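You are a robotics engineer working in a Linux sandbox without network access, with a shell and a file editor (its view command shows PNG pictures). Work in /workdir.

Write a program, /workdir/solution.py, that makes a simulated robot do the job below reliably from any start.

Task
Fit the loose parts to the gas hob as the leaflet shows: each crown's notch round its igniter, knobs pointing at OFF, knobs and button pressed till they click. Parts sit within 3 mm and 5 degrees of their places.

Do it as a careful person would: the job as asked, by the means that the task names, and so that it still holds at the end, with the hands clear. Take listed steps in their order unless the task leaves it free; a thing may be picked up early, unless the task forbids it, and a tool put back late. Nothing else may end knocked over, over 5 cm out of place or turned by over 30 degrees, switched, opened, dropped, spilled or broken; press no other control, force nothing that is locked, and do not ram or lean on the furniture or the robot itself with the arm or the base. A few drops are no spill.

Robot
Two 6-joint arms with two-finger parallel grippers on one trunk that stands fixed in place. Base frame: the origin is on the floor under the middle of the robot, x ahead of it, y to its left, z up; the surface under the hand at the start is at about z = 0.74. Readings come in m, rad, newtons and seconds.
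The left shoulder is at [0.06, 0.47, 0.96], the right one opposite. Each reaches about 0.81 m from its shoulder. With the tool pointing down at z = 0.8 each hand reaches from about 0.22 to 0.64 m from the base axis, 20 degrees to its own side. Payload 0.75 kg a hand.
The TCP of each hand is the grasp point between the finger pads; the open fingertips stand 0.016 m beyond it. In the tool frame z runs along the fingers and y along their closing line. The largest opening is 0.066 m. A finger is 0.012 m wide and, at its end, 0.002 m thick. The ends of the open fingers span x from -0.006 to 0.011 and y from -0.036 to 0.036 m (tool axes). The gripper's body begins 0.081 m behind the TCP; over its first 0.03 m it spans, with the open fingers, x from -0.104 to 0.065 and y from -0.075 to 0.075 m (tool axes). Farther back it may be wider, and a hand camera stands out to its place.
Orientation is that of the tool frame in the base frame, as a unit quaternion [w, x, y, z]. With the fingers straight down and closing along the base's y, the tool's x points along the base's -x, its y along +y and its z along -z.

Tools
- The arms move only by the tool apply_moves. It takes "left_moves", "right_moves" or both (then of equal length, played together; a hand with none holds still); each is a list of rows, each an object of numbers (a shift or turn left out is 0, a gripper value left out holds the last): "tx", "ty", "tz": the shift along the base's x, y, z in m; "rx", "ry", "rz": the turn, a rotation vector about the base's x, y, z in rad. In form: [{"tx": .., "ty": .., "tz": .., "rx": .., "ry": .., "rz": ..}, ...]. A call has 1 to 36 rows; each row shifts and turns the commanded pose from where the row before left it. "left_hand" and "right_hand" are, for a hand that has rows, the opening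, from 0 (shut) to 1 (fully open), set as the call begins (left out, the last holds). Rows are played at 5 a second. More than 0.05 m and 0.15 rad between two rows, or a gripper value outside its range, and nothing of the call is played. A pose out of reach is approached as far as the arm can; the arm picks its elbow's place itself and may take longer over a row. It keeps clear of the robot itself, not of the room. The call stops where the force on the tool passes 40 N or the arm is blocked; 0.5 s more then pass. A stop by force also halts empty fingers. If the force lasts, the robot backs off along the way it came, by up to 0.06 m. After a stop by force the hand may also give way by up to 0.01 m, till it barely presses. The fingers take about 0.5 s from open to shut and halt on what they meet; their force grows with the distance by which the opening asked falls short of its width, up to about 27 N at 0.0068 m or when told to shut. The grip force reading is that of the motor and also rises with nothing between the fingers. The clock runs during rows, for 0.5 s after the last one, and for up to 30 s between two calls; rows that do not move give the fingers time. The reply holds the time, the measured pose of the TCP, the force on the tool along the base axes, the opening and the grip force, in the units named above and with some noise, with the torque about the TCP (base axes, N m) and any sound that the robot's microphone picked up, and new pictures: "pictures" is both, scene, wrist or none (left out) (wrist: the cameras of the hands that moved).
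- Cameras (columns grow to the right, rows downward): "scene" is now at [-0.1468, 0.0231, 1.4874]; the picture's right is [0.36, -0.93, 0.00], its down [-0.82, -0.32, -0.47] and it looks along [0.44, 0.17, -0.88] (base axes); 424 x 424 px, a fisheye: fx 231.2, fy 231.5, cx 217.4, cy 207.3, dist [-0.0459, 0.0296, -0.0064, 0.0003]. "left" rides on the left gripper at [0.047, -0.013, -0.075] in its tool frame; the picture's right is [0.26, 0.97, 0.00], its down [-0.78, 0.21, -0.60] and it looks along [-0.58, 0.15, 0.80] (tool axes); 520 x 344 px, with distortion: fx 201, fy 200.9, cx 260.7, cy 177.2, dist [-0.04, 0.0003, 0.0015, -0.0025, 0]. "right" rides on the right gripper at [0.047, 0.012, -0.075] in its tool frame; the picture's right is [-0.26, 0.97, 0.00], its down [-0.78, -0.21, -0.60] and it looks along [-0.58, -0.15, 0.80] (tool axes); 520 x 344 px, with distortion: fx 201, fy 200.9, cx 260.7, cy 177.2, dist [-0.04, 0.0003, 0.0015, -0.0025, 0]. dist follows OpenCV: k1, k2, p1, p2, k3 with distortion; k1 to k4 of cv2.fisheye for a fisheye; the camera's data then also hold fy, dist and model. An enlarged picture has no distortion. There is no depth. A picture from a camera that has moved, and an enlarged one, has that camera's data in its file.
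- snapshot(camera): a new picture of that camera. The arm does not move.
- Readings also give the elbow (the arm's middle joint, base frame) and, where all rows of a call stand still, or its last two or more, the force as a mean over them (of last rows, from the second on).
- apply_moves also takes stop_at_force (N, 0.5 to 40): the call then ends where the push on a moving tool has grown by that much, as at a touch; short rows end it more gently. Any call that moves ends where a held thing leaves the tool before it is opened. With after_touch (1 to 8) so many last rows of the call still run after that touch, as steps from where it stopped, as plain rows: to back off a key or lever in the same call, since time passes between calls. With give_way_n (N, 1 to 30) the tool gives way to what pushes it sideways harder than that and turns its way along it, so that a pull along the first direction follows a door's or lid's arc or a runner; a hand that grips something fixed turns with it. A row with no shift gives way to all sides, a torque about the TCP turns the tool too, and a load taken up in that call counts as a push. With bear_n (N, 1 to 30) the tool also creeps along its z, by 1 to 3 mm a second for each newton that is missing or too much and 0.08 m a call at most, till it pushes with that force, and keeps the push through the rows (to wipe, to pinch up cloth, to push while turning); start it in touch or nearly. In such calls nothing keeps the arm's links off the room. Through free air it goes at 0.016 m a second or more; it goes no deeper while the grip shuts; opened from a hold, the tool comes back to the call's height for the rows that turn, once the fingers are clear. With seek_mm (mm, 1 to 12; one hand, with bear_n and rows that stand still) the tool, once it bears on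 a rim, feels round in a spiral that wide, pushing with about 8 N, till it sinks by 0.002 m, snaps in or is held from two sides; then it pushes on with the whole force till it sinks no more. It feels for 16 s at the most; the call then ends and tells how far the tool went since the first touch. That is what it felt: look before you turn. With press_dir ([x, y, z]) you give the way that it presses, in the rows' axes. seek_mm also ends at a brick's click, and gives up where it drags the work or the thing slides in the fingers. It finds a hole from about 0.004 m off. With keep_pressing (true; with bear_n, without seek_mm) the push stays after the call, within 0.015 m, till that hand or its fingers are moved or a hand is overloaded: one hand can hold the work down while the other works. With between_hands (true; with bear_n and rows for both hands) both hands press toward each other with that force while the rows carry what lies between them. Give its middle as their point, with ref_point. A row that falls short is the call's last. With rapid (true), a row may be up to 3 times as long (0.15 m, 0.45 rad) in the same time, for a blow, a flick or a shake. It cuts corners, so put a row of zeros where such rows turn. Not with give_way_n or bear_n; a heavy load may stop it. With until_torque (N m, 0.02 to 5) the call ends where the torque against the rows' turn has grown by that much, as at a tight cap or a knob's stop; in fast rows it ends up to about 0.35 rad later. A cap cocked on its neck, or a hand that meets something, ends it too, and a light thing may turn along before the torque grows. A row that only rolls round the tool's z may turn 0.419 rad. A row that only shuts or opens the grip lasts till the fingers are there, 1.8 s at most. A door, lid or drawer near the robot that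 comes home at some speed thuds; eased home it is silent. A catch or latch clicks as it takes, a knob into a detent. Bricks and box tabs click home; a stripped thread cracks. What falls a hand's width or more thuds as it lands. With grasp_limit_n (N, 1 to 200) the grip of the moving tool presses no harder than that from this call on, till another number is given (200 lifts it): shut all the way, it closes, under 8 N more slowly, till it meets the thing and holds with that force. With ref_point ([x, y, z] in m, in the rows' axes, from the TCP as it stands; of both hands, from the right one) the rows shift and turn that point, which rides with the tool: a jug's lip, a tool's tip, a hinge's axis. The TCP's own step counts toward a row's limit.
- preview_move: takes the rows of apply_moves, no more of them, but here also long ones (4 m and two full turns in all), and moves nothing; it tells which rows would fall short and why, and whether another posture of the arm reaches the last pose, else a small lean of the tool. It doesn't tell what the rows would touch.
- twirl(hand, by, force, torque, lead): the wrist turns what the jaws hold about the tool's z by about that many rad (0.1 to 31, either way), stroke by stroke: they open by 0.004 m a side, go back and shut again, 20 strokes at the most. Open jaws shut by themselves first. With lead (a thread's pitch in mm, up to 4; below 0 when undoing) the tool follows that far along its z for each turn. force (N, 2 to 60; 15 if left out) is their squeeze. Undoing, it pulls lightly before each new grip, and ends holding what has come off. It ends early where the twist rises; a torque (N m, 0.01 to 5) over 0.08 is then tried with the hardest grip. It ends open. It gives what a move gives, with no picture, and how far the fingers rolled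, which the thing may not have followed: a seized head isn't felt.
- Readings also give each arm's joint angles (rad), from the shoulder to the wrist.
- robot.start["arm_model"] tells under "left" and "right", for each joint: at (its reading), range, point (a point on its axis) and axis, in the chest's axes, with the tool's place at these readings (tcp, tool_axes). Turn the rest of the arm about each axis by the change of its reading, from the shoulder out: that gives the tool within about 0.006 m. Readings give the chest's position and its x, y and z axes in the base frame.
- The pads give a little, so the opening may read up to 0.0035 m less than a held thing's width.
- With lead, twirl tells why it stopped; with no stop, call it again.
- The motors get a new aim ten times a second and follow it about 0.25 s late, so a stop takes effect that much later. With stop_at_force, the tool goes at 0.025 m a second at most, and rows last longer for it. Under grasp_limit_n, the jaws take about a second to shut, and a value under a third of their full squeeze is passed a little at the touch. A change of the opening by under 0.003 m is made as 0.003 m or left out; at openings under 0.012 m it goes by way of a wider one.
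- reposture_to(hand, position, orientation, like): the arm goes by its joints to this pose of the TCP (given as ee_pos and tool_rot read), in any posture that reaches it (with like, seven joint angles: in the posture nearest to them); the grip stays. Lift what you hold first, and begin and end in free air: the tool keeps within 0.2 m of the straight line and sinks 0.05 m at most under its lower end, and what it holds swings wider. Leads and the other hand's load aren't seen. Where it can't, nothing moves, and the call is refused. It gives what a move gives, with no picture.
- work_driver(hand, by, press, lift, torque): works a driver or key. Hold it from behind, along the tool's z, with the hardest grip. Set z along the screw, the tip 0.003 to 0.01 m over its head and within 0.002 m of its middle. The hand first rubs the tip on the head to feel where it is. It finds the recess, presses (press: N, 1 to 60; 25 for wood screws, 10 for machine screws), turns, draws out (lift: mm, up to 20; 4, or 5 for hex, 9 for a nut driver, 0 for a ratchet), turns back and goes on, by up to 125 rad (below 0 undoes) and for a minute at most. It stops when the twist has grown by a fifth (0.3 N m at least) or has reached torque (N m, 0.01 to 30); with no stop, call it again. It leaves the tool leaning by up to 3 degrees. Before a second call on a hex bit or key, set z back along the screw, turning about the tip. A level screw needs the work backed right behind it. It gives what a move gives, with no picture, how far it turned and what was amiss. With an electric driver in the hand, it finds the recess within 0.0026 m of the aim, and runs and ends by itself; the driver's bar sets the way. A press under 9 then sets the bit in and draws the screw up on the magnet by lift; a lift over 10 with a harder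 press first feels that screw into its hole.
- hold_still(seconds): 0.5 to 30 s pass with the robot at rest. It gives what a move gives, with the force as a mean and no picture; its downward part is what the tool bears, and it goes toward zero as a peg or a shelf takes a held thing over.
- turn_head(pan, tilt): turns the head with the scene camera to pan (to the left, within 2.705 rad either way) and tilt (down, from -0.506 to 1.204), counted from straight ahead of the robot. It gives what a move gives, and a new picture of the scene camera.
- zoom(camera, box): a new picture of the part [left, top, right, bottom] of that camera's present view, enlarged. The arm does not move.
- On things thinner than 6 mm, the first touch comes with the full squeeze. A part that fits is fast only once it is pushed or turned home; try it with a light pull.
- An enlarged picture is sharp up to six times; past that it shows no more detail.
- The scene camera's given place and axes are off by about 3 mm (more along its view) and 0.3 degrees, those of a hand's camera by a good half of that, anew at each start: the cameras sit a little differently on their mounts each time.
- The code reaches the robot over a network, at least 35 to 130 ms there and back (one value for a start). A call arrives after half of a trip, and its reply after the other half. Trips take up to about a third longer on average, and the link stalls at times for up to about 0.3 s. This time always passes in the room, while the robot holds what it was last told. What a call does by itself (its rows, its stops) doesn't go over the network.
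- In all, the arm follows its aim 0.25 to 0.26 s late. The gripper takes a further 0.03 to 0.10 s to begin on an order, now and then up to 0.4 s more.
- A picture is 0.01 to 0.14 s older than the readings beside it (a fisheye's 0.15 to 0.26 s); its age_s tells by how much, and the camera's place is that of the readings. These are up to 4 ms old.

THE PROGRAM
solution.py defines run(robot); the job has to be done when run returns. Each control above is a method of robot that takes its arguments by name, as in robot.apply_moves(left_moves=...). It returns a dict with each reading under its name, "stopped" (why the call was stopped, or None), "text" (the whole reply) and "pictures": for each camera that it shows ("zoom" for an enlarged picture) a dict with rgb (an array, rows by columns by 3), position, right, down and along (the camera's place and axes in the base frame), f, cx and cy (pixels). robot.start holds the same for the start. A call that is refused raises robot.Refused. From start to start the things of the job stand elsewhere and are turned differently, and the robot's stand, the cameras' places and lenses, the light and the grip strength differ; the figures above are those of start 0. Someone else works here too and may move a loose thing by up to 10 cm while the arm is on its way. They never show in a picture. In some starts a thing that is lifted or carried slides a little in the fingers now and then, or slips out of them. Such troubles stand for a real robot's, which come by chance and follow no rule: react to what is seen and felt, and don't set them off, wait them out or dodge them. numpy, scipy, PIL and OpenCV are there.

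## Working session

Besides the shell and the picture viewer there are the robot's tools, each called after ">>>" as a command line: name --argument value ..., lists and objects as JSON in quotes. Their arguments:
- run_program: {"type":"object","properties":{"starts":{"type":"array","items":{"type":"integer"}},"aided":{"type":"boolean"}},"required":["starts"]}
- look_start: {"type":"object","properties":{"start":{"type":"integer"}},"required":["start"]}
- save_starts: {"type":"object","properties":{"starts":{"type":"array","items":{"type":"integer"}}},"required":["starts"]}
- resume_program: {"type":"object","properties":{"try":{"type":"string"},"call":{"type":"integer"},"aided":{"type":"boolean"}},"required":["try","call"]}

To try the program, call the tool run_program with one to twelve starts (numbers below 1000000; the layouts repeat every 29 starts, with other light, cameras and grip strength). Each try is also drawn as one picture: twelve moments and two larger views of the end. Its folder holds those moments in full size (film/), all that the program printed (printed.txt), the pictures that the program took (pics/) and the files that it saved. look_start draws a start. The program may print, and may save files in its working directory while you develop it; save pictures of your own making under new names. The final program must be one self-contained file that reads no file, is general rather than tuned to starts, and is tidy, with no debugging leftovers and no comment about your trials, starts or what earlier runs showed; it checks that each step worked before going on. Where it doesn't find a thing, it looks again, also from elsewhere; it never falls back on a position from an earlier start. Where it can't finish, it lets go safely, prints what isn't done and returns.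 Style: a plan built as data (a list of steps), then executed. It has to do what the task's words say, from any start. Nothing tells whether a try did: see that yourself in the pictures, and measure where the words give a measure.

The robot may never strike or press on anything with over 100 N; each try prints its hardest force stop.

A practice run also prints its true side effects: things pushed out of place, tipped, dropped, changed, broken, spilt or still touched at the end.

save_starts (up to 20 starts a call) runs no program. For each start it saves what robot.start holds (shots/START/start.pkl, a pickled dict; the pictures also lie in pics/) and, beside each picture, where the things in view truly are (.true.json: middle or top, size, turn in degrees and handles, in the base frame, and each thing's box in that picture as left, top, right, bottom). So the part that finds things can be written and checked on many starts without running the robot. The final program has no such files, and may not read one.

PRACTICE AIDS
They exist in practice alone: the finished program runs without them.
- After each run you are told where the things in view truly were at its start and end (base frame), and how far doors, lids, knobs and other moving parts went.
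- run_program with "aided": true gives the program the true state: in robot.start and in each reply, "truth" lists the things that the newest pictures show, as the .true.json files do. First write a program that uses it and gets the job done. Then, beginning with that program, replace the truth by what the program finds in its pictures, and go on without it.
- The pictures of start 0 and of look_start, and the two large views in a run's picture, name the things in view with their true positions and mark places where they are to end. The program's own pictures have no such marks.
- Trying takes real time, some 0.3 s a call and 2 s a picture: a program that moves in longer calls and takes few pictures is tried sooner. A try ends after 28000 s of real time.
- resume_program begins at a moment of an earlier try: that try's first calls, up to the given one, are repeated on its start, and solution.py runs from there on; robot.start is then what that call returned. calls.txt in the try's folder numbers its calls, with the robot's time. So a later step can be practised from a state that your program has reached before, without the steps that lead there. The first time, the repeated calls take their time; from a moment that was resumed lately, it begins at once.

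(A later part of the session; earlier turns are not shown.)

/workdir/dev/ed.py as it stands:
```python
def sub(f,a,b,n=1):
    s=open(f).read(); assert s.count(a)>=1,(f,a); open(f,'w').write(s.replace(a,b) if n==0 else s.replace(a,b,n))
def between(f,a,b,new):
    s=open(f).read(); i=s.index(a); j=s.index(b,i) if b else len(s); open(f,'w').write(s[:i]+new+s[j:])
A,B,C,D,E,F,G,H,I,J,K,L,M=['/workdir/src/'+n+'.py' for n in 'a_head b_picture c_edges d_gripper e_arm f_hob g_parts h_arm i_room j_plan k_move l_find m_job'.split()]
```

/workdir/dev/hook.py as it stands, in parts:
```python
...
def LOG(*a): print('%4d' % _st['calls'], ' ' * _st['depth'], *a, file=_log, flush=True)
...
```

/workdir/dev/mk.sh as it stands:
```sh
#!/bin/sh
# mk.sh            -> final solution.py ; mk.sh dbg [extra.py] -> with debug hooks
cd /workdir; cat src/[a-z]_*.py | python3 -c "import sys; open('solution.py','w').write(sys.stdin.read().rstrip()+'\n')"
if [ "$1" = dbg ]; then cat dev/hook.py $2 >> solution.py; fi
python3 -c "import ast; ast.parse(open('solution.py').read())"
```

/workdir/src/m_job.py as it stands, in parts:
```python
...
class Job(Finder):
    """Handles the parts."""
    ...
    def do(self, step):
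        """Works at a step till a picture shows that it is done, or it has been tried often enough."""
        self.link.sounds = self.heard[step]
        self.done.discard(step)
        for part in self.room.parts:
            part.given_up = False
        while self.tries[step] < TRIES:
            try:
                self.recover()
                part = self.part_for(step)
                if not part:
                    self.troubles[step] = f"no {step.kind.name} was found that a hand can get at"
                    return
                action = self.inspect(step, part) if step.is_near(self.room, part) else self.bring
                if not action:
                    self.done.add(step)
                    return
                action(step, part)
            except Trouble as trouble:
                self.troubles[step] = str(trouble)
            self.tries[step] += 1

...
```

```bash
cd /workdir; cat src/a_head.py src/b_picture.py src/f_hob.py src/j_plan.py src/k_move.py
```

```text
"""Fits the loose parts of a gas hob in the order of its leaflet.

Every part and the hob itself are known as edge models. The head camera finds
them roughly; the hand cameras fit the models closely, which also tells how
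far each hand truly lies from its readings. The job is a list of steps (see
PLAN); each step is done, checked in a picture and repeated if need be.
"""
import itertools
import re
from dataclasses import dataclass, field
from functools import cached_property

import cv2
import numpy as np
from scipy import ndimage
from scipy.spatial.transform import Rotation

MM = 0.001
DEG = np.pi / 180
UP = np.array([0.0, 0.0, 1.0])


class Trouble(Exception):
    """Something didn't go as planned; the step is taken up again from what can be seen."""


# ------------------------------------------------------------------ poses

def turn(vector):
    return Rotation.from_rotvec(vector).as_matrix()


def turn_of(matrix):
    return Rotation.from_matrix(matrix).as_rotvec()


def about_y(angle):
    return turn([0, angle, 0])


def about_z(angle):
    return turn([0, 0, angle])


def mm(*values):
    return np.array(values, float) * MM


def pose(position=(0, 0, 0), rotation=np.eye(3)):
    matrix = np.eye(4)
    matrix[:3, :3] = rotation
    matrix[:3, 3] = position
    return matrix


def inverse(a):
    return pose(-a[:3, :3].T @ a[:3, 3], a[:3, :3].T)


def carry(a, points):
    """The points, given in the frame a, in the frame that a is given in."""
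    return np.asarray(points) @ a[:3, :3].T + a[:3, 3]


def shifted(a, shift):
    return pose(a[:3, 3] + shift, a[:3, :3])


def turned(a, angle):
    """The pose a, turned about its own z."""
    return a @ pose(rotation=about_z(angle))


def nudged(a, twist):
    """The pose a, shifted and turned about its own origin in the outer axes."""
    return pose(a[:3, 3] + twist[:3], turn(twist[3:]) @ a[:3, :3])


def gap(a, b):
    """The twist with which nudged() takes a to b."""
    return np.r_[b[:3, 3] - a[:3, 3], turn_of(b[:3, :3] @ a[:3, :3].T)]


def wrap(angle, period=2 * np.pi):
    return (angle + period / 2) % period - period / 2


def heading(a):
    return np.arctan2(a[1, 0] - a[0, 1], a[0, 0] + a[1, 1])


def upright(a, height):
    return pose([*a[:2, 3], height], about_z(heading(a)))


def lean(a):
    return np.arccos(np.clip(a[2, 2], -1, 1))


def norm(vector):
    return np.linalg.norm(vector, axis=-1)


def unit(vector):
    return vector / (norm(vector)[..., None] + 1e-12)


def both_axes(rotation):
    """Takes twists from the axes of a frame to those that its rotation is given in."""
    return np.kron(np.eye(2), rotation)


def lever(arm):
    """Takes a twist about one point to the same motion about a point that far from it."""
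    matrix = np.eye(6)
    matrix[:3, 3:] = np.cross(np.eye(3), arm).T
    return matrix


def spread(shift, tilt, yaw=None, rise=None):
    """A covariance of twists from the sizes of its parts."""
    sizes = [shift, shift, shift if rise is None else rise,
             tilt, tilt, tilt if yaw is None else yaw]
    return np.diag(np.square(sizes))


# --------------------------------------------------------------- pictures

class Picture:
    """A picture with its lens and the place of its camera as reported."""

    def __init__(self, data):
        self.rgb = np.asarray(data["rgb"])
        self.size = np.array(self.rgb.shape[1::-1])
        self.focal = np.array([data["f"], data.get("fy", data["f"])])
        self.centre = np.array([data["cx"], data["cy"]])
        self.lens = data.get("model")
        self.dist = np.asarray(data.get("dist", ()), float)
        u, _, v = np.linalg.svd(np.c_[data["right"], data["down"], data["along"]])
        self.camera = pose(data["position"], u @ v)
        self.hidden = np.zeros(self.rgb.shape[:2], bool)
        self._blurred = {}

    def pixels(self, points):
        """Where points, given in the camera's frame, show; those far to the side stay just out of the picture."""
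        widest = 20 if self.lens == "fisheye" else 2.4
        flat = points[..., :2] / np.maximum(points[..., 2:], norm(points[..., :2])[..., None] / widest + 1e-6)
        r2 = np.sum(flat ** 2, axis=-1, keepdims=True)
        if self.lens == "fisheye":
            radius = np.sqrt(r2) + 1e-12
            angle = np.arctan(radius)
            flat = flat * angle / radius * np.polyval([*self.dist[::-1], 1], angle ** 2)
        elif self.lens:
            k1, k2, p1, p2, k3 = self.dist
            flat = (flat * np.polyval([k3, k2, k1, 1], r2) + r2 * [p2, p1]
                    + 2 * flat * (flat @ [p2, p1])[..., None])
        return self.centre + self.focal * flat

    def shows(self, pixels, margin=2):
        inside = np.all((pixels >= margin) & (pixels <= self.size - 1 - margin), axis=-1)
        column, row = np.moveaxis(np.clip(np.rint(pixels), 0, self.size - 1).astype(int), -1, 0)
        return inside & ~self.hidden[row, column]

    def locate(self, points):
        """Where points of the room show."""
        return self.pixels(carry(inverse(self.camera), points))

    def expect(self, place, doubt):
        """A place of the room and the doubt about it, in the camera's frame."""
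        axes = both_axes(self.camera[:3, :3].T)
        return inverse(self.camera) @ place, axes @ doubt @ axes.T

    def frame(self, points, margin):
        """The box of the picture that holds these points of the room, or None."""
        pixels = self.locate(points)
        low = np.maximum(pixels.min(axis=0) - margin, 0)
        high = np.minimum(pixels.max(axis=0) + margin, self.size)
        return [int(v) for v in (*low, *high)] if np.all(high - low > 20) else None

    def cover(self, blocks, place):
        """Marks as hidden the convex blocks that stand at this place in the camera's frame."""
        mask = np.zeros(self.hidden.shape, np.uint8)
        for block in blocks:
            pixels = np.clip(self.pixels(carry(place, block)), -5000, 5000)
            cv2.fillConvexPoly(mask, cv2.convexHull(np.int32(np.rint(pixels))), 1)
        width = 2 * int(1.5 + self.focal[0] / 200) + 1
        self.hidden = self.hidden | (cv2.dilate(mask, np.ones((width, width), np.uint8)) > 0)

    def blurred(self, sigma):
        """Log brightness and two colour differences, smoothed."""
        if sigma not in self._blurred:
            light = np.log(cv2.GaussianBlur(self.rgb.astype(np.float32), (0, 0), sigma) + 25)
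            mix = np.float32([[0.3, 0.5, 0.2], [0.7, 0, -0.7], [0.4, -0.8, 0.4]])
            self._blurred[sigma] = light @ mix.T
        return self._blurred[sigma]

    def sample(self, pixels, sigma=0.8):
        """blurred() at a two-dimensional array of pixels."""
        where = np.float32(pixels)
        return cv2.remap(self.blurred(sigma), where[..., 0], where[..., 1],
                         cv2.INTER_LINEAR, borderMode=cv2.BORDER_REPLICATE)


# ---------------------------------------------------------------- the hob
# Its frame lies in the middle of the plate's top, with x toward the back.

TABLE = 0.74
HOB_HEIGHT = 45.5 * MM
HOB_HALF = np.array([184.6, 239.6]) * MM
OVERHANG = 20 * MM        # of the plate over the body
BASE_HEIGHT = 7.4 * MM
SOCKET_SPAN = 49.5 * MM


@dataclass(frozen=True, eq=False)
class Burner:
    name: str
    size: str
    centre: np.ndarray
    outer: float
    bore: float
    igniter: float


BURNERS = [
    Burner("rear left", "medium", mm(88, 145, 0), *mm(39.5, 20.7, 33)),
    Burner("front", "small", mm(-88, 60, 0), *mm(32.6, 13.8, 26)),
    Burner("rear right", "medium", mm(88, -135, 0), *mm(39.5, 20.7, 33)),
]
SPINDLES = {"left": mm(-138, -85, 0), "middle": mm(-138, -140, 0), "right": mm(-138, -195, 0)}
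SPARK_STEM = mm(-55, -195, 0)


def hob_shape():
    shape = Shape()
    for burner in BURNERS:
        centre = burner.centre
        shape.circle(centre + mm(0, 0, 6.9), burner.outer, ANY, 0.5, facing=FAR)
        shape.circle(centre + mm(0, 0, 5.4), burner.bore, DARK, facing=NEAR, step=2 * MM)
        shape.circle(centre + mm(0, 0, -0.7), burner.bore + 0.2 * MM, DARK, step=2 * MM)
        shape.ring(centre, BASE_HEIGHT, burner.outer, burner.bore)
        shape.ring(centre + [-burner.igniter, 0, BASE_HEIGHT], *mm(16, 3))
        for side in itertools.product((1, -1), (1, -1), (0,)):
            socket = centre + SOCKET_SPAN * np.array(side)
            shape.circle(socket + mm(0, 0, 3.2), 9.3 * MM, DARK, facing=FAR)
            shape.circle(socket, 9.15 * MM, DARK, facing=NEAR)
    for centre in [*SPINDLES.values(), SPARK_STEM]:
        shape.circle(centre + mm(0, 0, 2.2), 10.8 * MM, DARK, facing=FAR, step=2 * MM)
        shape.circle(centre, 10.95 * MM, DARK, facing=NEAR, step=2 * MM)
        shape.ring(centre, *mm(20, 4))
    for centre in SPINDLES.values():
        shape.circle(centre + mm(24, 0, 0), 2 * MM, DARK, 0.5)
    corners = np.c_[HOB_HALF * [[1, 1], [-1, 1], [-1, -1], [1, -1]], np.full(4, -1.8 * MM)]
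    for start, end in zip(corners, np.roll(corners, -1, axis=0)):
        outward = unit(np.cross(end - start, UP))
        shape.line(start, end, outward, ANY, 0.5, facing=-outward, step=8 * MM)
    return shape


def hob_posts():
    """What stands up from the plate: x, y, radius and height."""
    posts = [np.r_[centre[:2], mm(4, 15)] for centre in [*SPINDLES.values(), SPARK_STEM]]
    for burner in BURNERS:
        posts.append(np.r_[burner.centre[:2], burner.outer, BASE_HEIGHT])
        posts.append(np.r_[burner.centre[:2] - [burner.igniter, 0], mm(4, 25)])
    return posts


HOB_SHAPE = hob_shape()


# --------------------------------------------------------------- the plan

@dataclass(frozen=True, eq=False)
class Step:
    name: str
    kind: Kind
    seat: np.ndarray          # in the hob's frame
    depth: float              # how far above its seat the part begins to go in
    entry: float              # from how far above it the part goes straight down
    play: float               # how far aside it may seem to lie
    after: str = None         # the step whose part this one covers

    def offset(self, room, part):
        """A part's shift from the seat, its tilt and its turn."""
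        place = inverse(room.hob @ self.seat) @ part.place
        return place[:3, 3], lean(place), wrap(heading(place), self.kind.period) if self.kind.period else 0.0

    def is_near(self, room, part):
        return part.kind is self.kind and norm(self.offset(room, part)[0]) < 15 * MM

    def covers(self, room):
        """The parts that have been put over this step's own."""
        return [part for part in room.parts
                if part.step and part.step.after == self.name and part.step.is_near(room, part)]


# Of each sort, the seat farthest from the loose parts comes first, so that nothing is carried over a fitted part.
# The igniters stand toward the front of their burners; the OFF marks lie behind the spindles.
CROWN_STEPS = [Step(f"{b.name} crown", CROWNS[b.size], pose(b.centre + mm(0, 0, 2.6), about_z(np.pi)), *mm(5, 21, 2.6))
               for b in BURNERS]
CAP_STEPS = [Step(f"{b.name} cap", CAPS[b.size], pose(b.centre + mm(0, 0, 18)), *mm(6, 15, 2.6), f"{b.name} crown")
             for b in BURNERS]
LATER_STEPS = [
    *(Step(f"{b.name} pan support", SUPPORT, pose(b.centre + mm(0, 0, 2.5), about_z(np.pi / 4)), *mm(3.3, 25, 3.5),
           f"{b.name} cap") for b in reversed(BURNERS)),
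    *(Step(f"{name} knob", KNOB, pose(centre + mm(0, 0, 3.3)), *mm(10.5, 20, 3.5))
      for name, centre in SPINDLES.items()),
    Step("spark button", BUTTON, pose(SPARK_STEM + mm(0, 0, 3.7)), *mm(7.5, 17, 3.5)),
]
STEPS = CROWN_STEPS + CAP_STEPS + LATER_STEPS
KINDS = list(dict.fromkeys(step.kind for step in STEPS))

# A step that comes again is checked, and put right if need be. A jolt may turn a bare
# crown, so each is checked before and after its cap goes on; in the end all steps are.
PLAN = [
    *CROWN_STEPS,
    *(step for crown, cap in zip(CROWN_STEPS, CAP_STEPS) for step in (crown, cap, crown)),
    *LATER_STEPS,
    *STEPS,
]


# ---------------------------------------------------------- getting about

LEAST_REACH = 15 * MM     # an arm that is stretched farther on its way reads forces that aren't there


@dataclass
class Hold:
    arm: Arm
    part: Part
    grip: np.ndarray          # the part's place in the tool's frame


class Mover:
    """Moves one arm at a time over the table, while the other one waits high up."""

    def __init__(self, robot):
        self.link = Link(robot)
        self.arms = [Arm(self.link, name) for name in ("left", "right")]
        self.out = list(self.arms)
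        self.room = None
        self.held = None

    def route(self, arm, goal, opening, margin):
        """A short way to a pose that spares the arm's reach, as low over everything as is safe."""
        points, part = hand_points(opening)[0], None
        if self.held:
            part = self.held.part
            points = np.vstack([points, carry(self.held.grip, np.vstack(part.kind.blocks))])
        terrain, routes = self.room and Terrain(self.room, without=part), []
        for bow in mm(0, 40, 100):
            tools = arm.arc(goal, bow)
            if terrain:
                lift = terrain.depths(tools, points, 3).max(axis=-1)
                needed = ndimage.maximum_filter1d(tools[:, 2, 3] + np.minimum(lift + margin, 0.1), 3)
                ridge = np.minimum(np.maximum.accumulate(needed), np.maximum.accumulate(needed[::-1])[::-1])
                tools[:, 2, 3] = np.maximum(tools[:, 2, 3], ridge)
            reach = arm.joints_for(tools)[1]
            tools[:, :3, 3] += arm.inward(tools) * np.maximum(LEAST_REACH - reach, 0)[:, None]
            cost = norm(np.diff(tools[:, :3, 3], axis=0)).sum() + 0.04 * np.exp(-reach / LEAST_REACH).sum()
            routes.append((cost, [*tools, goal]))
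        return min(routes, key=lambda route: route[0])[1]

    def cross(self, arm, goal, opening=None):
        """Moves to a pose; after a stop, by a higher way."""
        for margin in mm(6, 25, 45):
            route = self.route(arm, goal, max(arm.opening, opening or 0), margin)
            stopped = arm.follow(route, opening=opening)["stopped"]
            arm.untangle()
            miss = gap(arm.tool, goal)
            if not stopped and norm(miss[:3]) < 40 * MM and norm(miss[3:]) < 20 * DEG:
                return
        raise Trouble(f"the {arm.name} arm didn't get through")

    def park(self, but=None):
        for arm in [arm for arm in self.out if arm is not but]:
            self.cross(arm, arm.home)
            self.out.remove(arm)

    def travel(self, arm, goal, opening=None):
        self.park(but=arm)
        self.out = [arm]
        self.cross(arm, goal, opening)

    def views(self, point, distance, count, facing=UP):
        """Brings a hand's camera to one good place after another for seeing a point, and yields its arm."""
        terrain = Terrain(self.room)
        views = [(cost + 0.3 * (arm not in self.out), arm, tool)
                 for arm in self.arms for cost, tool in viewpoints(arm, terrain, point, distance, facing)]
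        for _, arm, tool in sorted(views, key=lambda view: view[0])[:count]:
            self.travel(arm, tool, WIDEST)
            yield arm
```

```bash
cd /workdir; cat src/l_find.py
```

```text
# --------------------------------------------------------- finding things

# Doubts about the hob's place: as a rule, and at worst.
EXACT = np.zeros((6, 6))
JOLTED = spread(2 * MM, 0.2 * DEG, 0.6 * DEG)
# Doubts about a part that stands flat, that is seen from afar, that may lean a little, or a lot.
FLAT = spread(4 * MM, 0.7 * DEG, 10 * DEG, 0.8 * MM)
AFAR = spread(4 * MM, 0.7 * DEG, 3 * DEG, 3 * MM)
LOOSE = spread(4 * MM, 8 * DEG, 5 * DEG)
LEANING = spread(4 * MM, 20 * DEG, 5 * DEG)
HEAD_DIRECTIONS = [(0.35, 0.85), (0.6, 0.75), (0.0, 0.75), (0.35, 1.05)]
# Patches that cover the table and the hob, in the hob's frame.
TABLE_PATCHES = list(itertools.product((-0.12, 0.04, 0.19), (-0.33, -0.48, -0.63, 0.38, 0.58)))
HOB_PATCHES = list(itertools.product((-0.1, 0.1), (-0.12, 0.12)))
PATCH = 0.14


class Finder(Mover):
    """Keeps track of the room with the cameras."""

    def __init__(self, robot):
        super().__init__(robot)
        self.head = None          # a picture of the head's present view
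        self.head_error = None    # the correction of its camera's place
        self.lost_at = None       # where a part was last, till it has been looked for

    def find_hob(self):
        for least, (pan, tilt) in itertools.product((0.55, 0.0), HEAD_DIRECTIONS):
            self.head = Picture(self.link.call("turn_head", pan=pan, tilt=tilt)["pictures"]["scene"])
            found = search(self.head, HOB_SHAPE, 2 * MM, pose([0.45, 0.2, TABLE + HOB_HEIGHT]), 0.35,
                           np.arange(-20, 21, 4) * DEG, 4 * MM)
            for _, place in found[:2]:
                close = self.link.picture("scene", self.head.frame(carry(place, HOB_SHAPE.rows[:, :3]), 5))
                fit = fit_shape([close], HOB_SHAPE, *close.expect(place, spread(6 * MM, DEG)))
                if fit.matched > 0.4:
                    hob = upright(close.camera @ fit.place, TABLE + HOB_HEIGHT)
                    self.head_error = hob @ inverse(close.camera @ fit.place)
                    self.head.camera = self.head_error @ self.head.camera
                    leaflet, matched = find_leaflet(self.head, hob)
                    if matched >= least:
                        self.room = Room(hob, leaflet)
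                        return
                    break
        raise Trouble("the hob is not to be seen")

    def locate_hand(self, arm, pictures, keep=3):
        """Corrects an arm's readings by the hob, as these pictures show it; tells whether they do."""
        for picture, part in itertools.product(pictures, self.room.parts):
            picture.cover(part.kind.blocks, inverse(picture.camera) @ part.place)
        fit = fit_shape(pictures, HOB_SHAPE, *arm.expect(pictures[0], self.room.hob, JOLTED), keep=keep)
        fit = refine(pictures, HOB_SHAPE, fit.place, *arm.expect(pictures[0], self.room.hob, EXACT), (2, 1.5))
        if fit.matched < 0.45 or fit.count < 12:
            return False
        arm.learn(pictures, self.room.hob, EXACT, fit)
        return True

    def calibrate(self, arm):
        """Learns the errors of an arm's readings from three views of the hob, the first of them from high up."""
        toward = self.room.hob[:2, 3] - arm.kinematics.shoulder[:2]
        yaw, radius = np.arctan2(toward[1], toward[0]), np.clip(norm(toward) - 0.15, 0.25, 0.52)
        good = 0
        for height, swing, tilt, farther in ((1.02, 0, 0, 0), (0.93, 0.6, 0, 0), (0.93, -0.3, 0.4, 0.08),
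                                             (1.0, 0.3, 0.3, 0.04), (0.97, -0.5, 0, 0), (0.95, 0, 0.2, 0.04)):
            below = arm.kinematics.shoulder + about_z(yaw)[:, 0] * (radius + farther)
            self.travel(arm, pose([*below[:2], height if good else 1.02], tool_rotation(yaw + swing, tilt)))
            if arm.mount_matched < 0.8:
                arm.fit_mount(self.link.picture(arm.name))
            good += self.locate_hand(arm, [arm.look()], keep=8)
            if good == 3:
                return
        if not good:
            raise Trouble(f"the {arm.name} camera doesn't find the hob")

    # One part

    def place_by_hob(self, arm, part, close, fit):
        """Takes a part's place from its fit in a close picture and, near the hob, from the hob round it."""
        part.place = close.camera @ fit.place
        if np.all(np.abs(carry(inverse(self.room.hob), part.place[:3, 3])[:2]) < HOB_HALF + 0.04):
            self.locate_hand(arm, [arm.look(), close])
            part.place = close.camera @ fit.place

    def close_look(self, arm, part):
        """An enlarged picture of a part, in which what stands higher is masked."""
        close = arm.look(part.surroundings)
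        for other in self.room.parts:
            if other.top[2] > part.top[2] + 5 * MM:
                close.cover(other.kind.blocks, inverse(close.camera) @ other.place)
        if self.room.way_out(part).any():
            close.cover([self.room.plate_near(part.top)], inverse(close.camera) @ self.room.hob)
        return close

    def measure_capped(self, arm, crown, cap):
        close = self.close_look(arm, cap)
        over, _ = cap.kind.fit(close, *arm.expect(close, cap.place, LOOSE), 8)
        seat = inverse(close.camera) @ self.room.hob @ crown.step.seat
        fit = fit_under_cap(close, crown.kind, seat, cap.kind, over.place)
        if over.matched < TRACKED or fit.matched < TRACKED:
            return False
        self.place_by_hob(arm, crown, close, fit)
        return True

    def measure(self, arm, part, keep=3):
        """Fits a part in a close picture; tells whether it lies about where it was."""
        for cap in part.step.covers(self.room) if part.step in CROWN_STEPS else []:
            return self.measure_capped(arm, part, cap)
        kind, close = part.kind, self.close_look(arm, part)
        if self.room.stands(part.place):
            place = upright(part.place, self.room.floor(part.place[:3, 3]))
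            expected, covariance = arm.expect(close, place, FLAT)
            fit, marked = kind.fit(close, expected, covariance, keep, part.turn_known)
            if kind.is_there(close, fit):
                place = turned(place, heading(inverse(expected) @ fit.place))
                part.place = upright(arm.learn([close], place, FLAT, fit), place[2, 3])
                part.turn_known |= marked
                return True
        places = [part.place]
        if part.step and part.step.is_near(self.room, part):
            seat = self.room.hob @ part.step.seat
            places.append(turned(seat, heading(inverse(seat) @ part.place)))
        fits = [kind.fit(close, *arm.expect(close, place, LOOSE), 2 * keep + 2, part.turn_known) for place in places]
        if all(fit.matched < CERTAIN for fit, _ in fits):
            fit, marked = kind.fit(close, *arm.expect(close, part.place, LEANING), 16, part.turn_known)
            fits += [(fit, marked)] if fit.matched > CERTAIN else []
        fit, marked = max(fits, key=lambda found: found[0].count)
        if not kind.is_there(close, fit):
            return False
        self.place_by_hob(arm, part, close, fit)
        part.turn_known |= marked
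        return True

    def sights(self, part, slant=0.0):
        """Measures a part from one side after another, and yields whenever it has been seen."""
        facing = about_y(-slant) @ unit(part.place[:3, 2] + self.room.way_out(part) / (40 * MM))
        for arm in self.views(part.top, 0.135 + part.kind.radius, 3, facing):
            if self.measure(arm, part):
                yield part

    def examine(self, part):
        """Looks at a part till its turn shows; tells whether it is there at all."""
        seen = False
        for _ in self.sights(part):
            seen = True
            if part.turn_known:
                break
        return seen

    def lose(self, part):
        """Forgets a part that isn't where it was, so that it will be looked for."""
        self.room.parts.remove(part)
        self.lost_at = part.place[:3, 3]
        raise Trouble(f"the {part.kind.name} isn't where it was")

    def give_up(self, part):
        """Passes over a part that no hand can get at, so that another one will be looked for."""
        part.given_up, part.step = True, None
        self.lost_at = part.place[:3, 3]
        raise Trouble(f"no hand can get at the {part.kind.name}")

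    # Missing parts

    def missing(self):
        known = [part.kind.proper for part in self.room.parts if not part.given_up]
        return [kind for kind in KINDS if known.count(kind) < sum(step.kind is kind for step in STEPS)]

    def patch(self, x, y):
        centre = carry(self.room.hob, [x, y, 0])
        return np.r_[centre[:2], self.room.floor(centre)]

    def scan(self, picture, centre):
        """What looks like missing parts that lie flat in a patch."""
        sightings = []
        for kind, floor in itertools.product(self.missing(), np.unique(self.room.floor(square(centre, PATCH)))):
            for stance in [kind] if self.lost_at is None else [kind, *kind.toppled]:
                sightings += [(matched, part)
                              for matched, part in spot(picture, stance, [pose([*centre[:2], floor])], PATCH, AFAR)
                              if self.room.floor(part.place[:3, 3]) == floor]
        return sightings

    def scan_askew(self, picture, centre):
        """What looks like missing parts that perch on something in a patch, or lean against something."""
        for part in self.room.parts:
            if self.room.is_off_seats(part.place):
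                picture.cover(part.kind.blocks, inverse(picture.camera) @ part.place)
        floors = [floor for floor in self.room.perches(centre, PATCH)
                  if floor[:3, 2] @ unit(picture.camera[:3, 3] - floor[:3, 3]) > 0.65]
        stances = [stance for kind in self.missing() for stance in [kind, *kind.toppled] if stance.may_lean]
        return [sighting for stance in stances for sighting in spot(picture, stance, floors, PATCH, LOOSE, 4)]

    def scan_by_head(self, patches):
        self.park()
        sightings = []
        for centre in itertools.starmap(self.patch, patches):
            box = self.head.frame(square(centre, PATCH), 0)
            if box:
                close = self.link.picture("scene", box)
                close.camera = self.head_error @ close.camera
                sightings += self.scan(close, centre)
        return sightings

    def searches(self):
        """Sightings of missing parts, view by view: where one was lost, from the head, and all over the table."""
        if self.lost_at is not None:
            centre = np.r_[self.lost_at[:2], self.room.floor(self.lost_at)]
            slanted = unit(UP + self.room.outward(centre)[0])
            for facing in [UP, *(about_z(yaw * DEG) @ slanted for yaw in (0, 60, -60, 180))]:
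                for arm in self.views(centre, 0.25, 1, facing):
                    picture = arm.look()
                    yield self.scan(picture, centre)
                    yield self.scan_askew(picture, centre)
            yield self.scan_by_head(TABLE_PATCHES + HOB_PATCHES)
        for slant, (x, y) in itertools.product((0.0, 0.4), TABLE_PATCHES + HOB_PATCHES):
            centre = self.patch(x, y)
            for arm in self.views(centre, 0.25, 1, about_y(-slant) @ UP):
                picture = arm.look(square(centre, 0.9 * PATCH))
                yield self.scan(picture, centre)
                yield self.scan_askew(picture, centre) if slant else []

    def adopt(self, sightings, trusted=False):
        """Adds the best sightings to the room, as far as parts are missing and a close look bears them out."""
        for _, part in sorted(sightings, key=lambda sighting: -sighting[0]):
            if part.kind.proper in self.missing() and self.room.admits(part):
                self.room.parts.append(part)
                if not trusted and not (self.examine(part) and self.room.admits(part)):
                    self.room.parts.remove(part)

    def find(self, count):
        """Searches till this many parts are known, or nowhere is left to look."""
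        for sightings in self.searches() if len(self.room.parts) < count else []:
            self.adopt(sightings)
            if len(self.room.parts) >= count:
                break
        self.lost_at = None

    def survey(self):
        self.park()
        self.find_hob()
        self.adopt(self.scan_by_head(TABLE_PATCHES), trusted=True)
        for arm in self.arms[::-1]:
            self.calibrate(arm)
        self.find(len(STEPS))
```

```bash
cd /workdir; cat src/i_room.py
```

```text
# --------------------------------------------------------------- the room

STAND_FRONT, STAND_TOP = 0.185, 0.83      # the plate that the arms stand on
TABLE_FRONT = 0.212
LEAFLET_HALF, LEAFLET_RUN, LEAFLET_HEIGHT = mm(210, 150, 265)
MAP_CORNER, MAP_CELLS, CELL = np.array([-0.1, -1.0]), (600, 1200), 2 * MM
# Grades of clearance: sideways and upward.
SIDE_ROOM, HEAD_ROOM = mm(2, 5, 10, 20), mm(1, 3, 7, 14)
STRAY_HEIGHT = 28 * MM                    # the widest clearance also passes over small parts that have been moved


def square(centre, half):
    return centre + half * np.array([[0, 0, 0], [1, 1, 0], [1, -1, 0], [-1, 1, 0], [-1, -1, 0]])


def find_leaflet(picture, hob):
    """The middle of the foot of the card that leans behind the hob, and how well the picture matches it."""
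    corners = np.array([[x, side * LEAFLET_HALF, z] for x, side, z in
                        [(0, 1, 0), (LEAFLET_RUN, 1, LEAFLET_HEIGHT), (LEAFLET_RUN, -1, LEAFLET_HEIGHT), (0, -1, 0)]])
    shape = Shape()
    for start, end in zip(corners, np.roll(corners, -1, axis=0)):
        shape.line(start, end, unit((start + end) / 2 - corners.mean(axis=0)), step=8 * MM)
    behind = hob @ pose([HOB_HALF[0] + 0.07, 0, -HOB_HEIGHT])
    doubt = np.diag(np.square(np.r_[mm(30, 80, 1), 0.2 * DEG, 0.2 * DEG, 5 * DEG]))
    fit = fit_shape([picture], shape, *picture.expect(behind, doubt), keep=16)
    return upright(picture.camera @ fit.place, TABLE), fit.matched


@dataclass
class Room:
    hob: np.ndarray
    leaflet: np.ndarray
    parts: list = field(default_factory=list)

    def floor(self, point):
        """The height of the table or of the hob's plate under a point."""
        local = carry(inverse(self.hob), point)
        half = HOB_HALF - OVERHANG * (local[..., 2:] < -HOB_HEIGHT / 2)
        return TABLE + HOB_HEIGHT * np.all(np.abs(local[..., :2]) < half, axis=-1)

    def plate_near(self, point):
        """The block of the plate round a point, in the hob's frame."""
        corners = carry(inverse(self.hob), point) * [1, 1, 0] + box((-60, 60), (-60, 60), (-3, 0))
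        return np.c_[np.clip(corners[:, :2], -HOB_HALF, HOB_HALF), corners[:, 2]]

    def perches(self, point, reach):
        """The planes in which a part within reach of a point may perch on something or lean against the plate."""
        for level in np.unique(self.floor(square(point, reach))):
            yield from (pose([*point[:2], level + rise]) for rise in mm(4, 18))
            yield from (pose([*point[:2], level + 15 * MM], about_z(yaw) @ about_y(slope))
                        for yaw in np.arange(6) * 60 * DEG for slope in (20 * DEG, 40 * DEG))
        near = carry(inverse(self.hob), point)[:2]
        for axis, side, slope in itertools.product((0, 1), (1, -1), np.array([20, 35, 50, 65, 80]) * DEG):
            edge = np.clip(near, -HOB_HALF, HOB_HALF)
            edge[axis] = side * HOB_HALF[axis]
            if norm(edge - near) < reach:
                yield self.hob @ pose([*edge, 0], turn(side * slope * np.cross(UP, np.eye(3)[axis])))

    def outward(self, point):
        """The direction in which the plate's nearest edge faces, and how far inside that edge the point lies."""
        local = carry(inverse(self.hob), point)[:2]
        axis = np.argmin(HOB_HALF - np.abs(local))
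        return self.hob[:3, axis] * np.sign(local[axis]), HOB_HALF[axis] - abs(local[axis])

    def is_off_seats(self, place):
        return norm(carry(inverse(self.hob), place[:3, 3])[:2] - np.array(hob_posts())[:, :2]).min() > 12 * MM

    def stands(self, place):
        """Whether a part at this place stands flat on the table or on the bare plate."""
        level = lean(place) < 4 * DEG and abs(place[2, 3] - self.floor(place[:3, 3])) < 4.5 * MM
        return level and self.is_off_seats(place)

    def way_out(self, part):
        """The shift that takes a part on the table out from under the plate's rim."""
        outward, depth = self.outward(part.top)
        under = part.top[2] < self.hob[2, 3] - 3 * MM and lean(part.place) < 15 * DEG
        return outward * max(depth + part.kind.radius + 2 * MM, 0) * under

    def admits(self, part):
        """Whether a part can lie where it seems to: borne by something, and not where another part is."""
        def doubles(other):
            shift = part.place[:3, 3] - other.place[:3, 3]
            apart = norm(shift[:2]) / (part.kind.radius + other.kind.radius)
            if self.stands(part.place) and self.stands(other.place):
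                return apart < 0.7 and abs(shift[2]) < HOB_HEIGHT / 2
            return type(other.kind.proper) is type(part.kind.proper) and apart < 0.3

        corners = np.vstack(part.kind.blocks)
        borne = Terrain(self, without=part).depths(part.place, corners, 0).max() > -7 * MM
        lowest = carry(part.place, corners)[:, 2].min()
        sunk = lowest < self.floor(part.place[:3, 3]) - 8 * MM and lean(part.place) < 8 * DEG
        bare_burner = part.kind is not part.kind.proper and not self.is_off_seats(part.place)
        taken = any(doubles(other) for other in self.parts if other is not part)
        return part.place[0, 3] > TABLE_FRONT and borne and not (sunk or bare_burner or taken)


class Terrain:
    """The heights of everything that a hand has to keep clear of."""

    def __init__(self, room, without=None):
        heights = np.full(MAP_CELLS, TABLE, np.float32)
        corners = np.c_[HOB_HALF * [[1, 1], [-1, 1], [-1, -1], [1, -1]], np.zeros(4)]
        cv2.fillConvexPoly(heights, np.int32(self.cells(carry(room.hob, corners))[:, ::-1]), room.hob[2, 3])
        posts = [(room.hob, post) for post in hob_posts()]
        posts += [(p.place, post) for p in room.parts if p is not without for post in p.kind.posts]
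        tops = [(carry(place, [x, y, height]) + radius * np.sin(lean(place)) * UP, radius)
                for place, (x, y, radius, height) in posts]
        for top, radius in sorted(tops, key=lambda item: item[0][2]):
            cv2.circle(heights, tuple(int(c) for c in self.cells(top)[::-1]), round(radius / CELL), top[2], -1)
        x, y = (MAP_CORNER[k] + CELL * np.arange(MAP_CELLS[k]) for k in (0, 1))
        plane = carry(inverse(room.leaflet), np.stack(np.broadcast_arrays(x[:, None], y, TABLE), axis=-1))
        ramp = np.clip((plane[..., 0] + 6 * MM) / LEAFLET_RUN, 0, 1.05) * LEAFLET_HEIGHT
        heights = np.maximum(heights, np.float32(TABLE + ramp * (np.abs(plane[..., 1]) < LEAFLET_HALF + 6 * MM)))
        heights[x < STAND_FRONT] = STAND_TOP
        sizes = 2 * np.rint(SIDE_ROOM / CELL).astype(int) + 1
        self.heights = np.array([cv2.dilate(heights, cv2.getStructuringElement(cv2.MORPH_ELLIPSE, (n, n))) + up
                                 for n, up in zip(sizes, HEAD_ROOM)])
        self.heights[-1] = np.maximum(self.heights[-1], TABLE + STRAY_HEIGHT)

    @staticmethod
    def cells(points):
        return np.clip(np.rint((points[..., :2] - MAP_CORNER) / CELL).astype(int), 0, np.array(MAP_CELLS) - 1)

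    def depths(self, places, points, grades):
        """How deep points, carried by each of the places, lie in the clearance of these grades."""
        points = points @ np.swapaxes(places[..., :3, :3], -1, -2) + places[..., None, :3, 3]
        cells = self.cells(points)
        return self.heights[grades, cells[..., 0], cells[..., 1]] - points[..., 2]


# --------------------------------------------------------- choosing grasps

RELAY_COST, AWKWARD_COST, HIGHEST_COST = 1.5, 14, 30
DRAG = 50 * MM
SAG_MARGIN = np.array([0, 0.1, 0, 0, 0, 0])   # the arm's weight takes the shoulder right up to its limit
SIGHT = unit(np.array([-0.3, 0.0, 1.0]))      # a line of sight past the fingers, in the tool's axes


@dataclass
class Leg:
    """One pick and place: the arm, its grasp in the part's frame, and where the part goes."""
    arm: Arm
    part: Part
    grasp: np.ndarray
    goal: np.ndarray
    final: bool
    cost: float
    result: Part = None       # of a toppled part: how it comes to rest


def posture_costs(arm, tools):
    """How awkward these tool poses are for an arm; infinite where it can't take them."""
    joints, reach = arm.joints_for(tools.reshape(-1, 4, 4))
    limits = arm.kinematics.limits
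    spare = (np.minimum(joints - limits[:, 0], limits[:, 1] - joints) + SAG_MARGIN).min(axis=1)
    spare = np.minimum(spare, np.minimum(joints[:, 4] - 0.15, 2.1 - np.abs(joints[:, 3])))
    cost = 4 * np.exp(-np.maximum(reach, 0) / 0.02) + np.exp(-np.maximum(spare, 0) / 0.2)
    cost += 0.1 * joints[:, 3] ** 2 + 0.02 * joints[:, 5] ** 2
    return np.where((reach > 0.004) & (spare > 0.12), cost, np.inf).reshape(tools.shape[:-2])


def hand_costs(arm, tools, terrain, opening):
    """The cost of working at these tool poses: the posture, the slant and the want of room."""
    raised = tools.copy()
    raised[..., 2, 3] += 0.035
    cost = np.maximum(posture_costs(arm, tools), posture_costs(arm, raised) - 0.5) + 2 * (1 - tools[..., 2, 2] ** 2)
    within = np.isfinite(cost)
    points, grades = hand_points(opening)
    tight = terrain.depths(tools[within], points, grades).max(axis=-1)
    crowded = np.clip(terrain.depths(tools[within], points, grades + 1) / 0.01, 0, 1).sum(axis=-1)
    cost[within] += np.where(tight > 0, 6 + tight / MM, 0) + 0.06 * crowded
    return cost


def grasp_costs(arm, kind, place, terrain, opening):
    """The cost of each of a kind's grasps on a part at this place."""
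    off_centre = norm((kind.grasps @ np.r_[PAD, 1])[..., :2])
    return hand_costs(arm, place @ kind.grasps, terrain, opening) + (off_centre / 0.05) ** 6


def free_spots(room, kind, terrain, near):
    """Free places on the table or on the plate, those first that lie nearest to all of the points."""
    x, y = np.meshgrid(np.arange(kind.radius - 0.2, 0.14, 0.02), np.arange(-0.58, 0.59, 0.02))
    spots = carry(room.hob, np.c_[x.ravel(), y.ravel(), np.zeros(x.size)])
    spots[:, 2] = room.floor(spots)
    footprint = np.vstack([drum(radius, 0, 0) for radius in np.linspace(0, kind.radius / MM + 4, 5)])
    places = np.array([pose(spot) for spot in spots])
    free = terrain.depths(places, footprint, 2).max(axis=-1) < HEAD_ROOM[2] + 2 * MM
    free &= np.all(room.floor(spots[:, None] + 1.3 * footprint) == spots[:, 2:], axis=1)
    return places[free][np.argsort(norm(spots[free][:, None] - near).max(axis=1))]


def choose_leg(arms, room, part, seat, misses=(), direct=True):
    """The first leg of the cheapest way to the seat, straight there or by way of a free spot.

    Misses are the arms and tool poses with which the part wasn't got.
    """
    kind, terrain = part.kind, Terrain(room, without=part)
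    turns, any_turn = kind.turns(), kind.period < 2 * np.pi
    picks, seats, legs = {}, {}, []
    for arm in arms:
        picks[arm] = grasp_costs(arm, kind, part.place, terrain, kind.approach)
        for tool in [tool for other, tool in misses if other is arm and norm(gap(tool, part.place)[:3]) < 0.08]:
            picks[arm] += np.exp(2 * (np.sum((part.place @ kind.grasps * tool)[..., :3, :3], axis=(2, 3)) - 3))
        cost = 2 * grasp_costs(arm, kind, seat, terrain, kind.release)
        seats[arm] = np.broadcast_to(cost.min(axis=0), cost.shape) if any_turn else cost
        total = picks[arm] + seats[arm] + (0 if direct else np.inf)
        k, tilt = np.unravel_index(np.argmin(total), total.shape)
        goal = turned(seat, turns[np.argmin(cost[:, tilt])] - turns[k] if any_turn else 0.0)
        legs.append(Leg(arm, part, kind.grasps[k, tilt], goal, True, total[k, tilt]))
    if min(leg.cost for leg in legs) > RELAY_COST + 0.5:
        sums = (np.arange(len(turns))[:, None] + np.arange(len(turns))) % len(turns)
        shared = free_spots(room, kind, terrain, [arm.kinematics.shoulder for arm in arms])[:40]
        for place in [*shared, *free_spots(room, kind, terrain, [part.place[:3, 3], seat[:3, 3]])[:40:4]]:
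            there = {arm: grasp_costs(arm, kind, place, terrain, kind.approach)[sums] for arm in arms}
            onward = np.min([(there[arm] + seats[arm]).min(axis=(1, 2)) for arm in arms], axis=0)
            for arm in arms:
                total = there[arm] + picks[arm] + onward[:, None, None] + RELAY_COST
                i, k, tilt = np.unravel_index(np.argmin(total), total.shape)
                legs.append(Leg(arm, part, kind.grasps[k, tilt], turned(place, turns[i]), False, total[i, k, tilt]))
    return min(legs, key=lambda leg: leg.cost)


def choose_tipping(arms, room, part):
    """The leg that tips a toppled part into its next stance, or first lays it where this is easier."""
    kind, terrain, legs = part.kind, Terrain(room, without=part), []
    spots = free_spots(room, kind, terrain, [part.place[:3, 3]])[::3]
    places = np.array([turned(place, yaw) for place in spots for yaw in np.arange(12) * 30 * DEG])
    away = norm(places[:, None, :3, 3] - part.place[:3, 3])

    def costs_at(goals, grasps):
        return {arm: np.stack([hand_costs(arm, goals @ grasp, terrain, kind.release) for grasp in grasps], axis=1)
                for arm in arms}

    tips, lays = costs_at(places @ kind.tipped, kind.grasps[0]), costs_at(places, kind.grasps[0])
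    if kind.next_stance is not kind.proper:
        again = costs_at(places, kind.next_stance.grasps[0, :1])
        tips = {arm: tips[arm] + again[arm] for arm in arms}
    onward = np.min([(lays[arm] + tips[arm].min(axis=0)).min(axis=1, keepdims=True) for arm in arms], axis=0)
    for arm in arms:
        picks = grasp_costs(arm, kind, part.place, terrain, kind.approach)
        for stance, goals, costs in ((kind.next_stance, places @ kind.tipped, tips[arm]),
                                     (kind, places, lays[arm] + RELAY_COST + onward)):
            total = costs + picks.min(axis=0) + away
            i, tilt = np.unravel_index(np.argmin(total), total.shape)
            k = np.argmin(picks[:, tilt])
            result = Part(stance, places[i], turn_known=not stance.period)
            goal = turned(goals[i], -kind.turns()[k])
            legs.append(Leg(arm, part, kind.grasps[k, tilt], goal, False, total[i, tilt], result))
    return min(legs, key=lambda leg: leg.cost)


def choose_drag(arms, room, part):
    """The leg that drags a round part nearer or into the open, by its near side as far as the pads still hold it."""
    terrain, legs = Terrain(room, without=part), []
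    for arm, swing in itertools.product(arms, np.arange(-5, 6) * 15 * DEG):
        way = about_z(swing) @ arm.inward(part.place)
        yaw = np.arctan2(-way[1], -way[0])
        blocked = terrain.depths(shifted(part.place, DRAG * way), np.vstack(part.kind.blocks), 0).max() > 5 * MM
        for tilt, share in itertools.product(np.array([24, 32, 40, 44, 47, 50]) * DEG, np.linspace(0, 1, 7)):
            hold = carry(part.place, part.kind.hold * UP) + way * share * (7 * MM + 0.12 * part.kind.width)
            start, end = (pose(hold + length * way, tool_rotation(yaw, slant)) @ pose(-PAD)
                          for length, slant in ((0, tilt), (DRAG, tilt - 10 * DEG)))
            cost = hand_costs(arm, np.array([start, end]), terrain, part.kind.approach).max()
            grasp = inverse(part.place) @ start
            legs.append(Leg(arm, part, grasp, end @ inverse(grasp), False, cost + 3 * share + abs(swing) + 8 * blocked))
    return min(legs, key=lambda leg: leg.cost)


def choose_grasp(arms, room, part, places, opening):
    """The arm and the grasp that do best at all of these places of a part."""
    terrain = Terrain(room, without=part)
    costs = np.array([sum(grasp_costs(arm, part.kind, place, terrain, opening) for place in places) for arm in arms])
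    which, k, tilt = np.unravel_index(np.argmin(costs), costs.shape)
    return Leg(arms[which], part, part.kind.grasps[k, tilt], places[-1], True, costs.min())


def viewpoints(arm, terrain, point, distance, facing):
    """Costs and tool poses from which the camera sees a point from this far, each from a new side.

    The best one lies in the direction facing from it.
    """
    rotations = np.array([tool_rotation(yaw, tilt) for yaw in np.arange(24) * 15 * DEG for tilt in TILTS])
    sights = rotations @ SIGHT
    eyes = point - distance * sights
    tools = np.array([pose(eye - rotation @ arm.mount[:3, 3], rotation) for eye, rotation in zip(eyes, rotations)])
    cost = posture_costs(arm, tools) + 0.1 * np.abs(arm.joints_for(tools)[0][:, 5])
    cost += 1.5 * np.arccos(np.clip(-sights @ facing, -1, 1))
    cost[terrain.depths(tools, hand_points(WIDEST)[0], 3).max(axis=-1) > -0.01] = np.inf
    views = []
    while len(views) < 3 and np.isfinite(cost.min()):
        best = np.argmin(cost)
        views.append((cost[best], tools[best]))
        cost[norm(rotations[:, :, 0] - rotations[best, :, 0]) < 0.9] = np.inf
    return views
```

```bash
cd /workdir; python3 - <<'E'
exec(open('dev/ed.py').read())
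sub(A,'''    """Something didn't go as planned; the step is taken up again from what can be seen."""
''','''    """Something didn't go as planned; the step is taken up again from what can be seen."""


SETBACKS = (Trouble, ValueError)      # a useless picture may also make a fit break down
''')
sub(M,"except Trouble as trouble:","except SETBACKS as trouble:",0)
E
grep -n "SETBACKS" src/*; awk 'length>120{print FILENAME": "FNR}' src/*.py
cat >> dev/hook.py <<'E'
_do_rec = Job.recover
for _n in ('recover', 'part_for', 'inspect', 'bring', 'twist', 'press_home', 'uncover', 'survey'):
    def _mk(f):
        def g(*a, **k):
            try: return f(*a, **k)
            except ValueError: LOG('CRASH (caught)', traceback.format_exc()); raise
        return g
    setattr(Job, _n, _mk(getattr(Job, _n)))
E
sh dev/mk.sh dbg
```

```text
src/a_head.py:27:SETBACKS = (Trouble, ValueError)      # a useless picture may also make a fit break down
src/m_job.py:300:            except SETBACKS as trouble:
src/m_job.py:321:            except SETBACKS as trouble:
src/m_job.py:330:    except SETBACKS as trouble:
```

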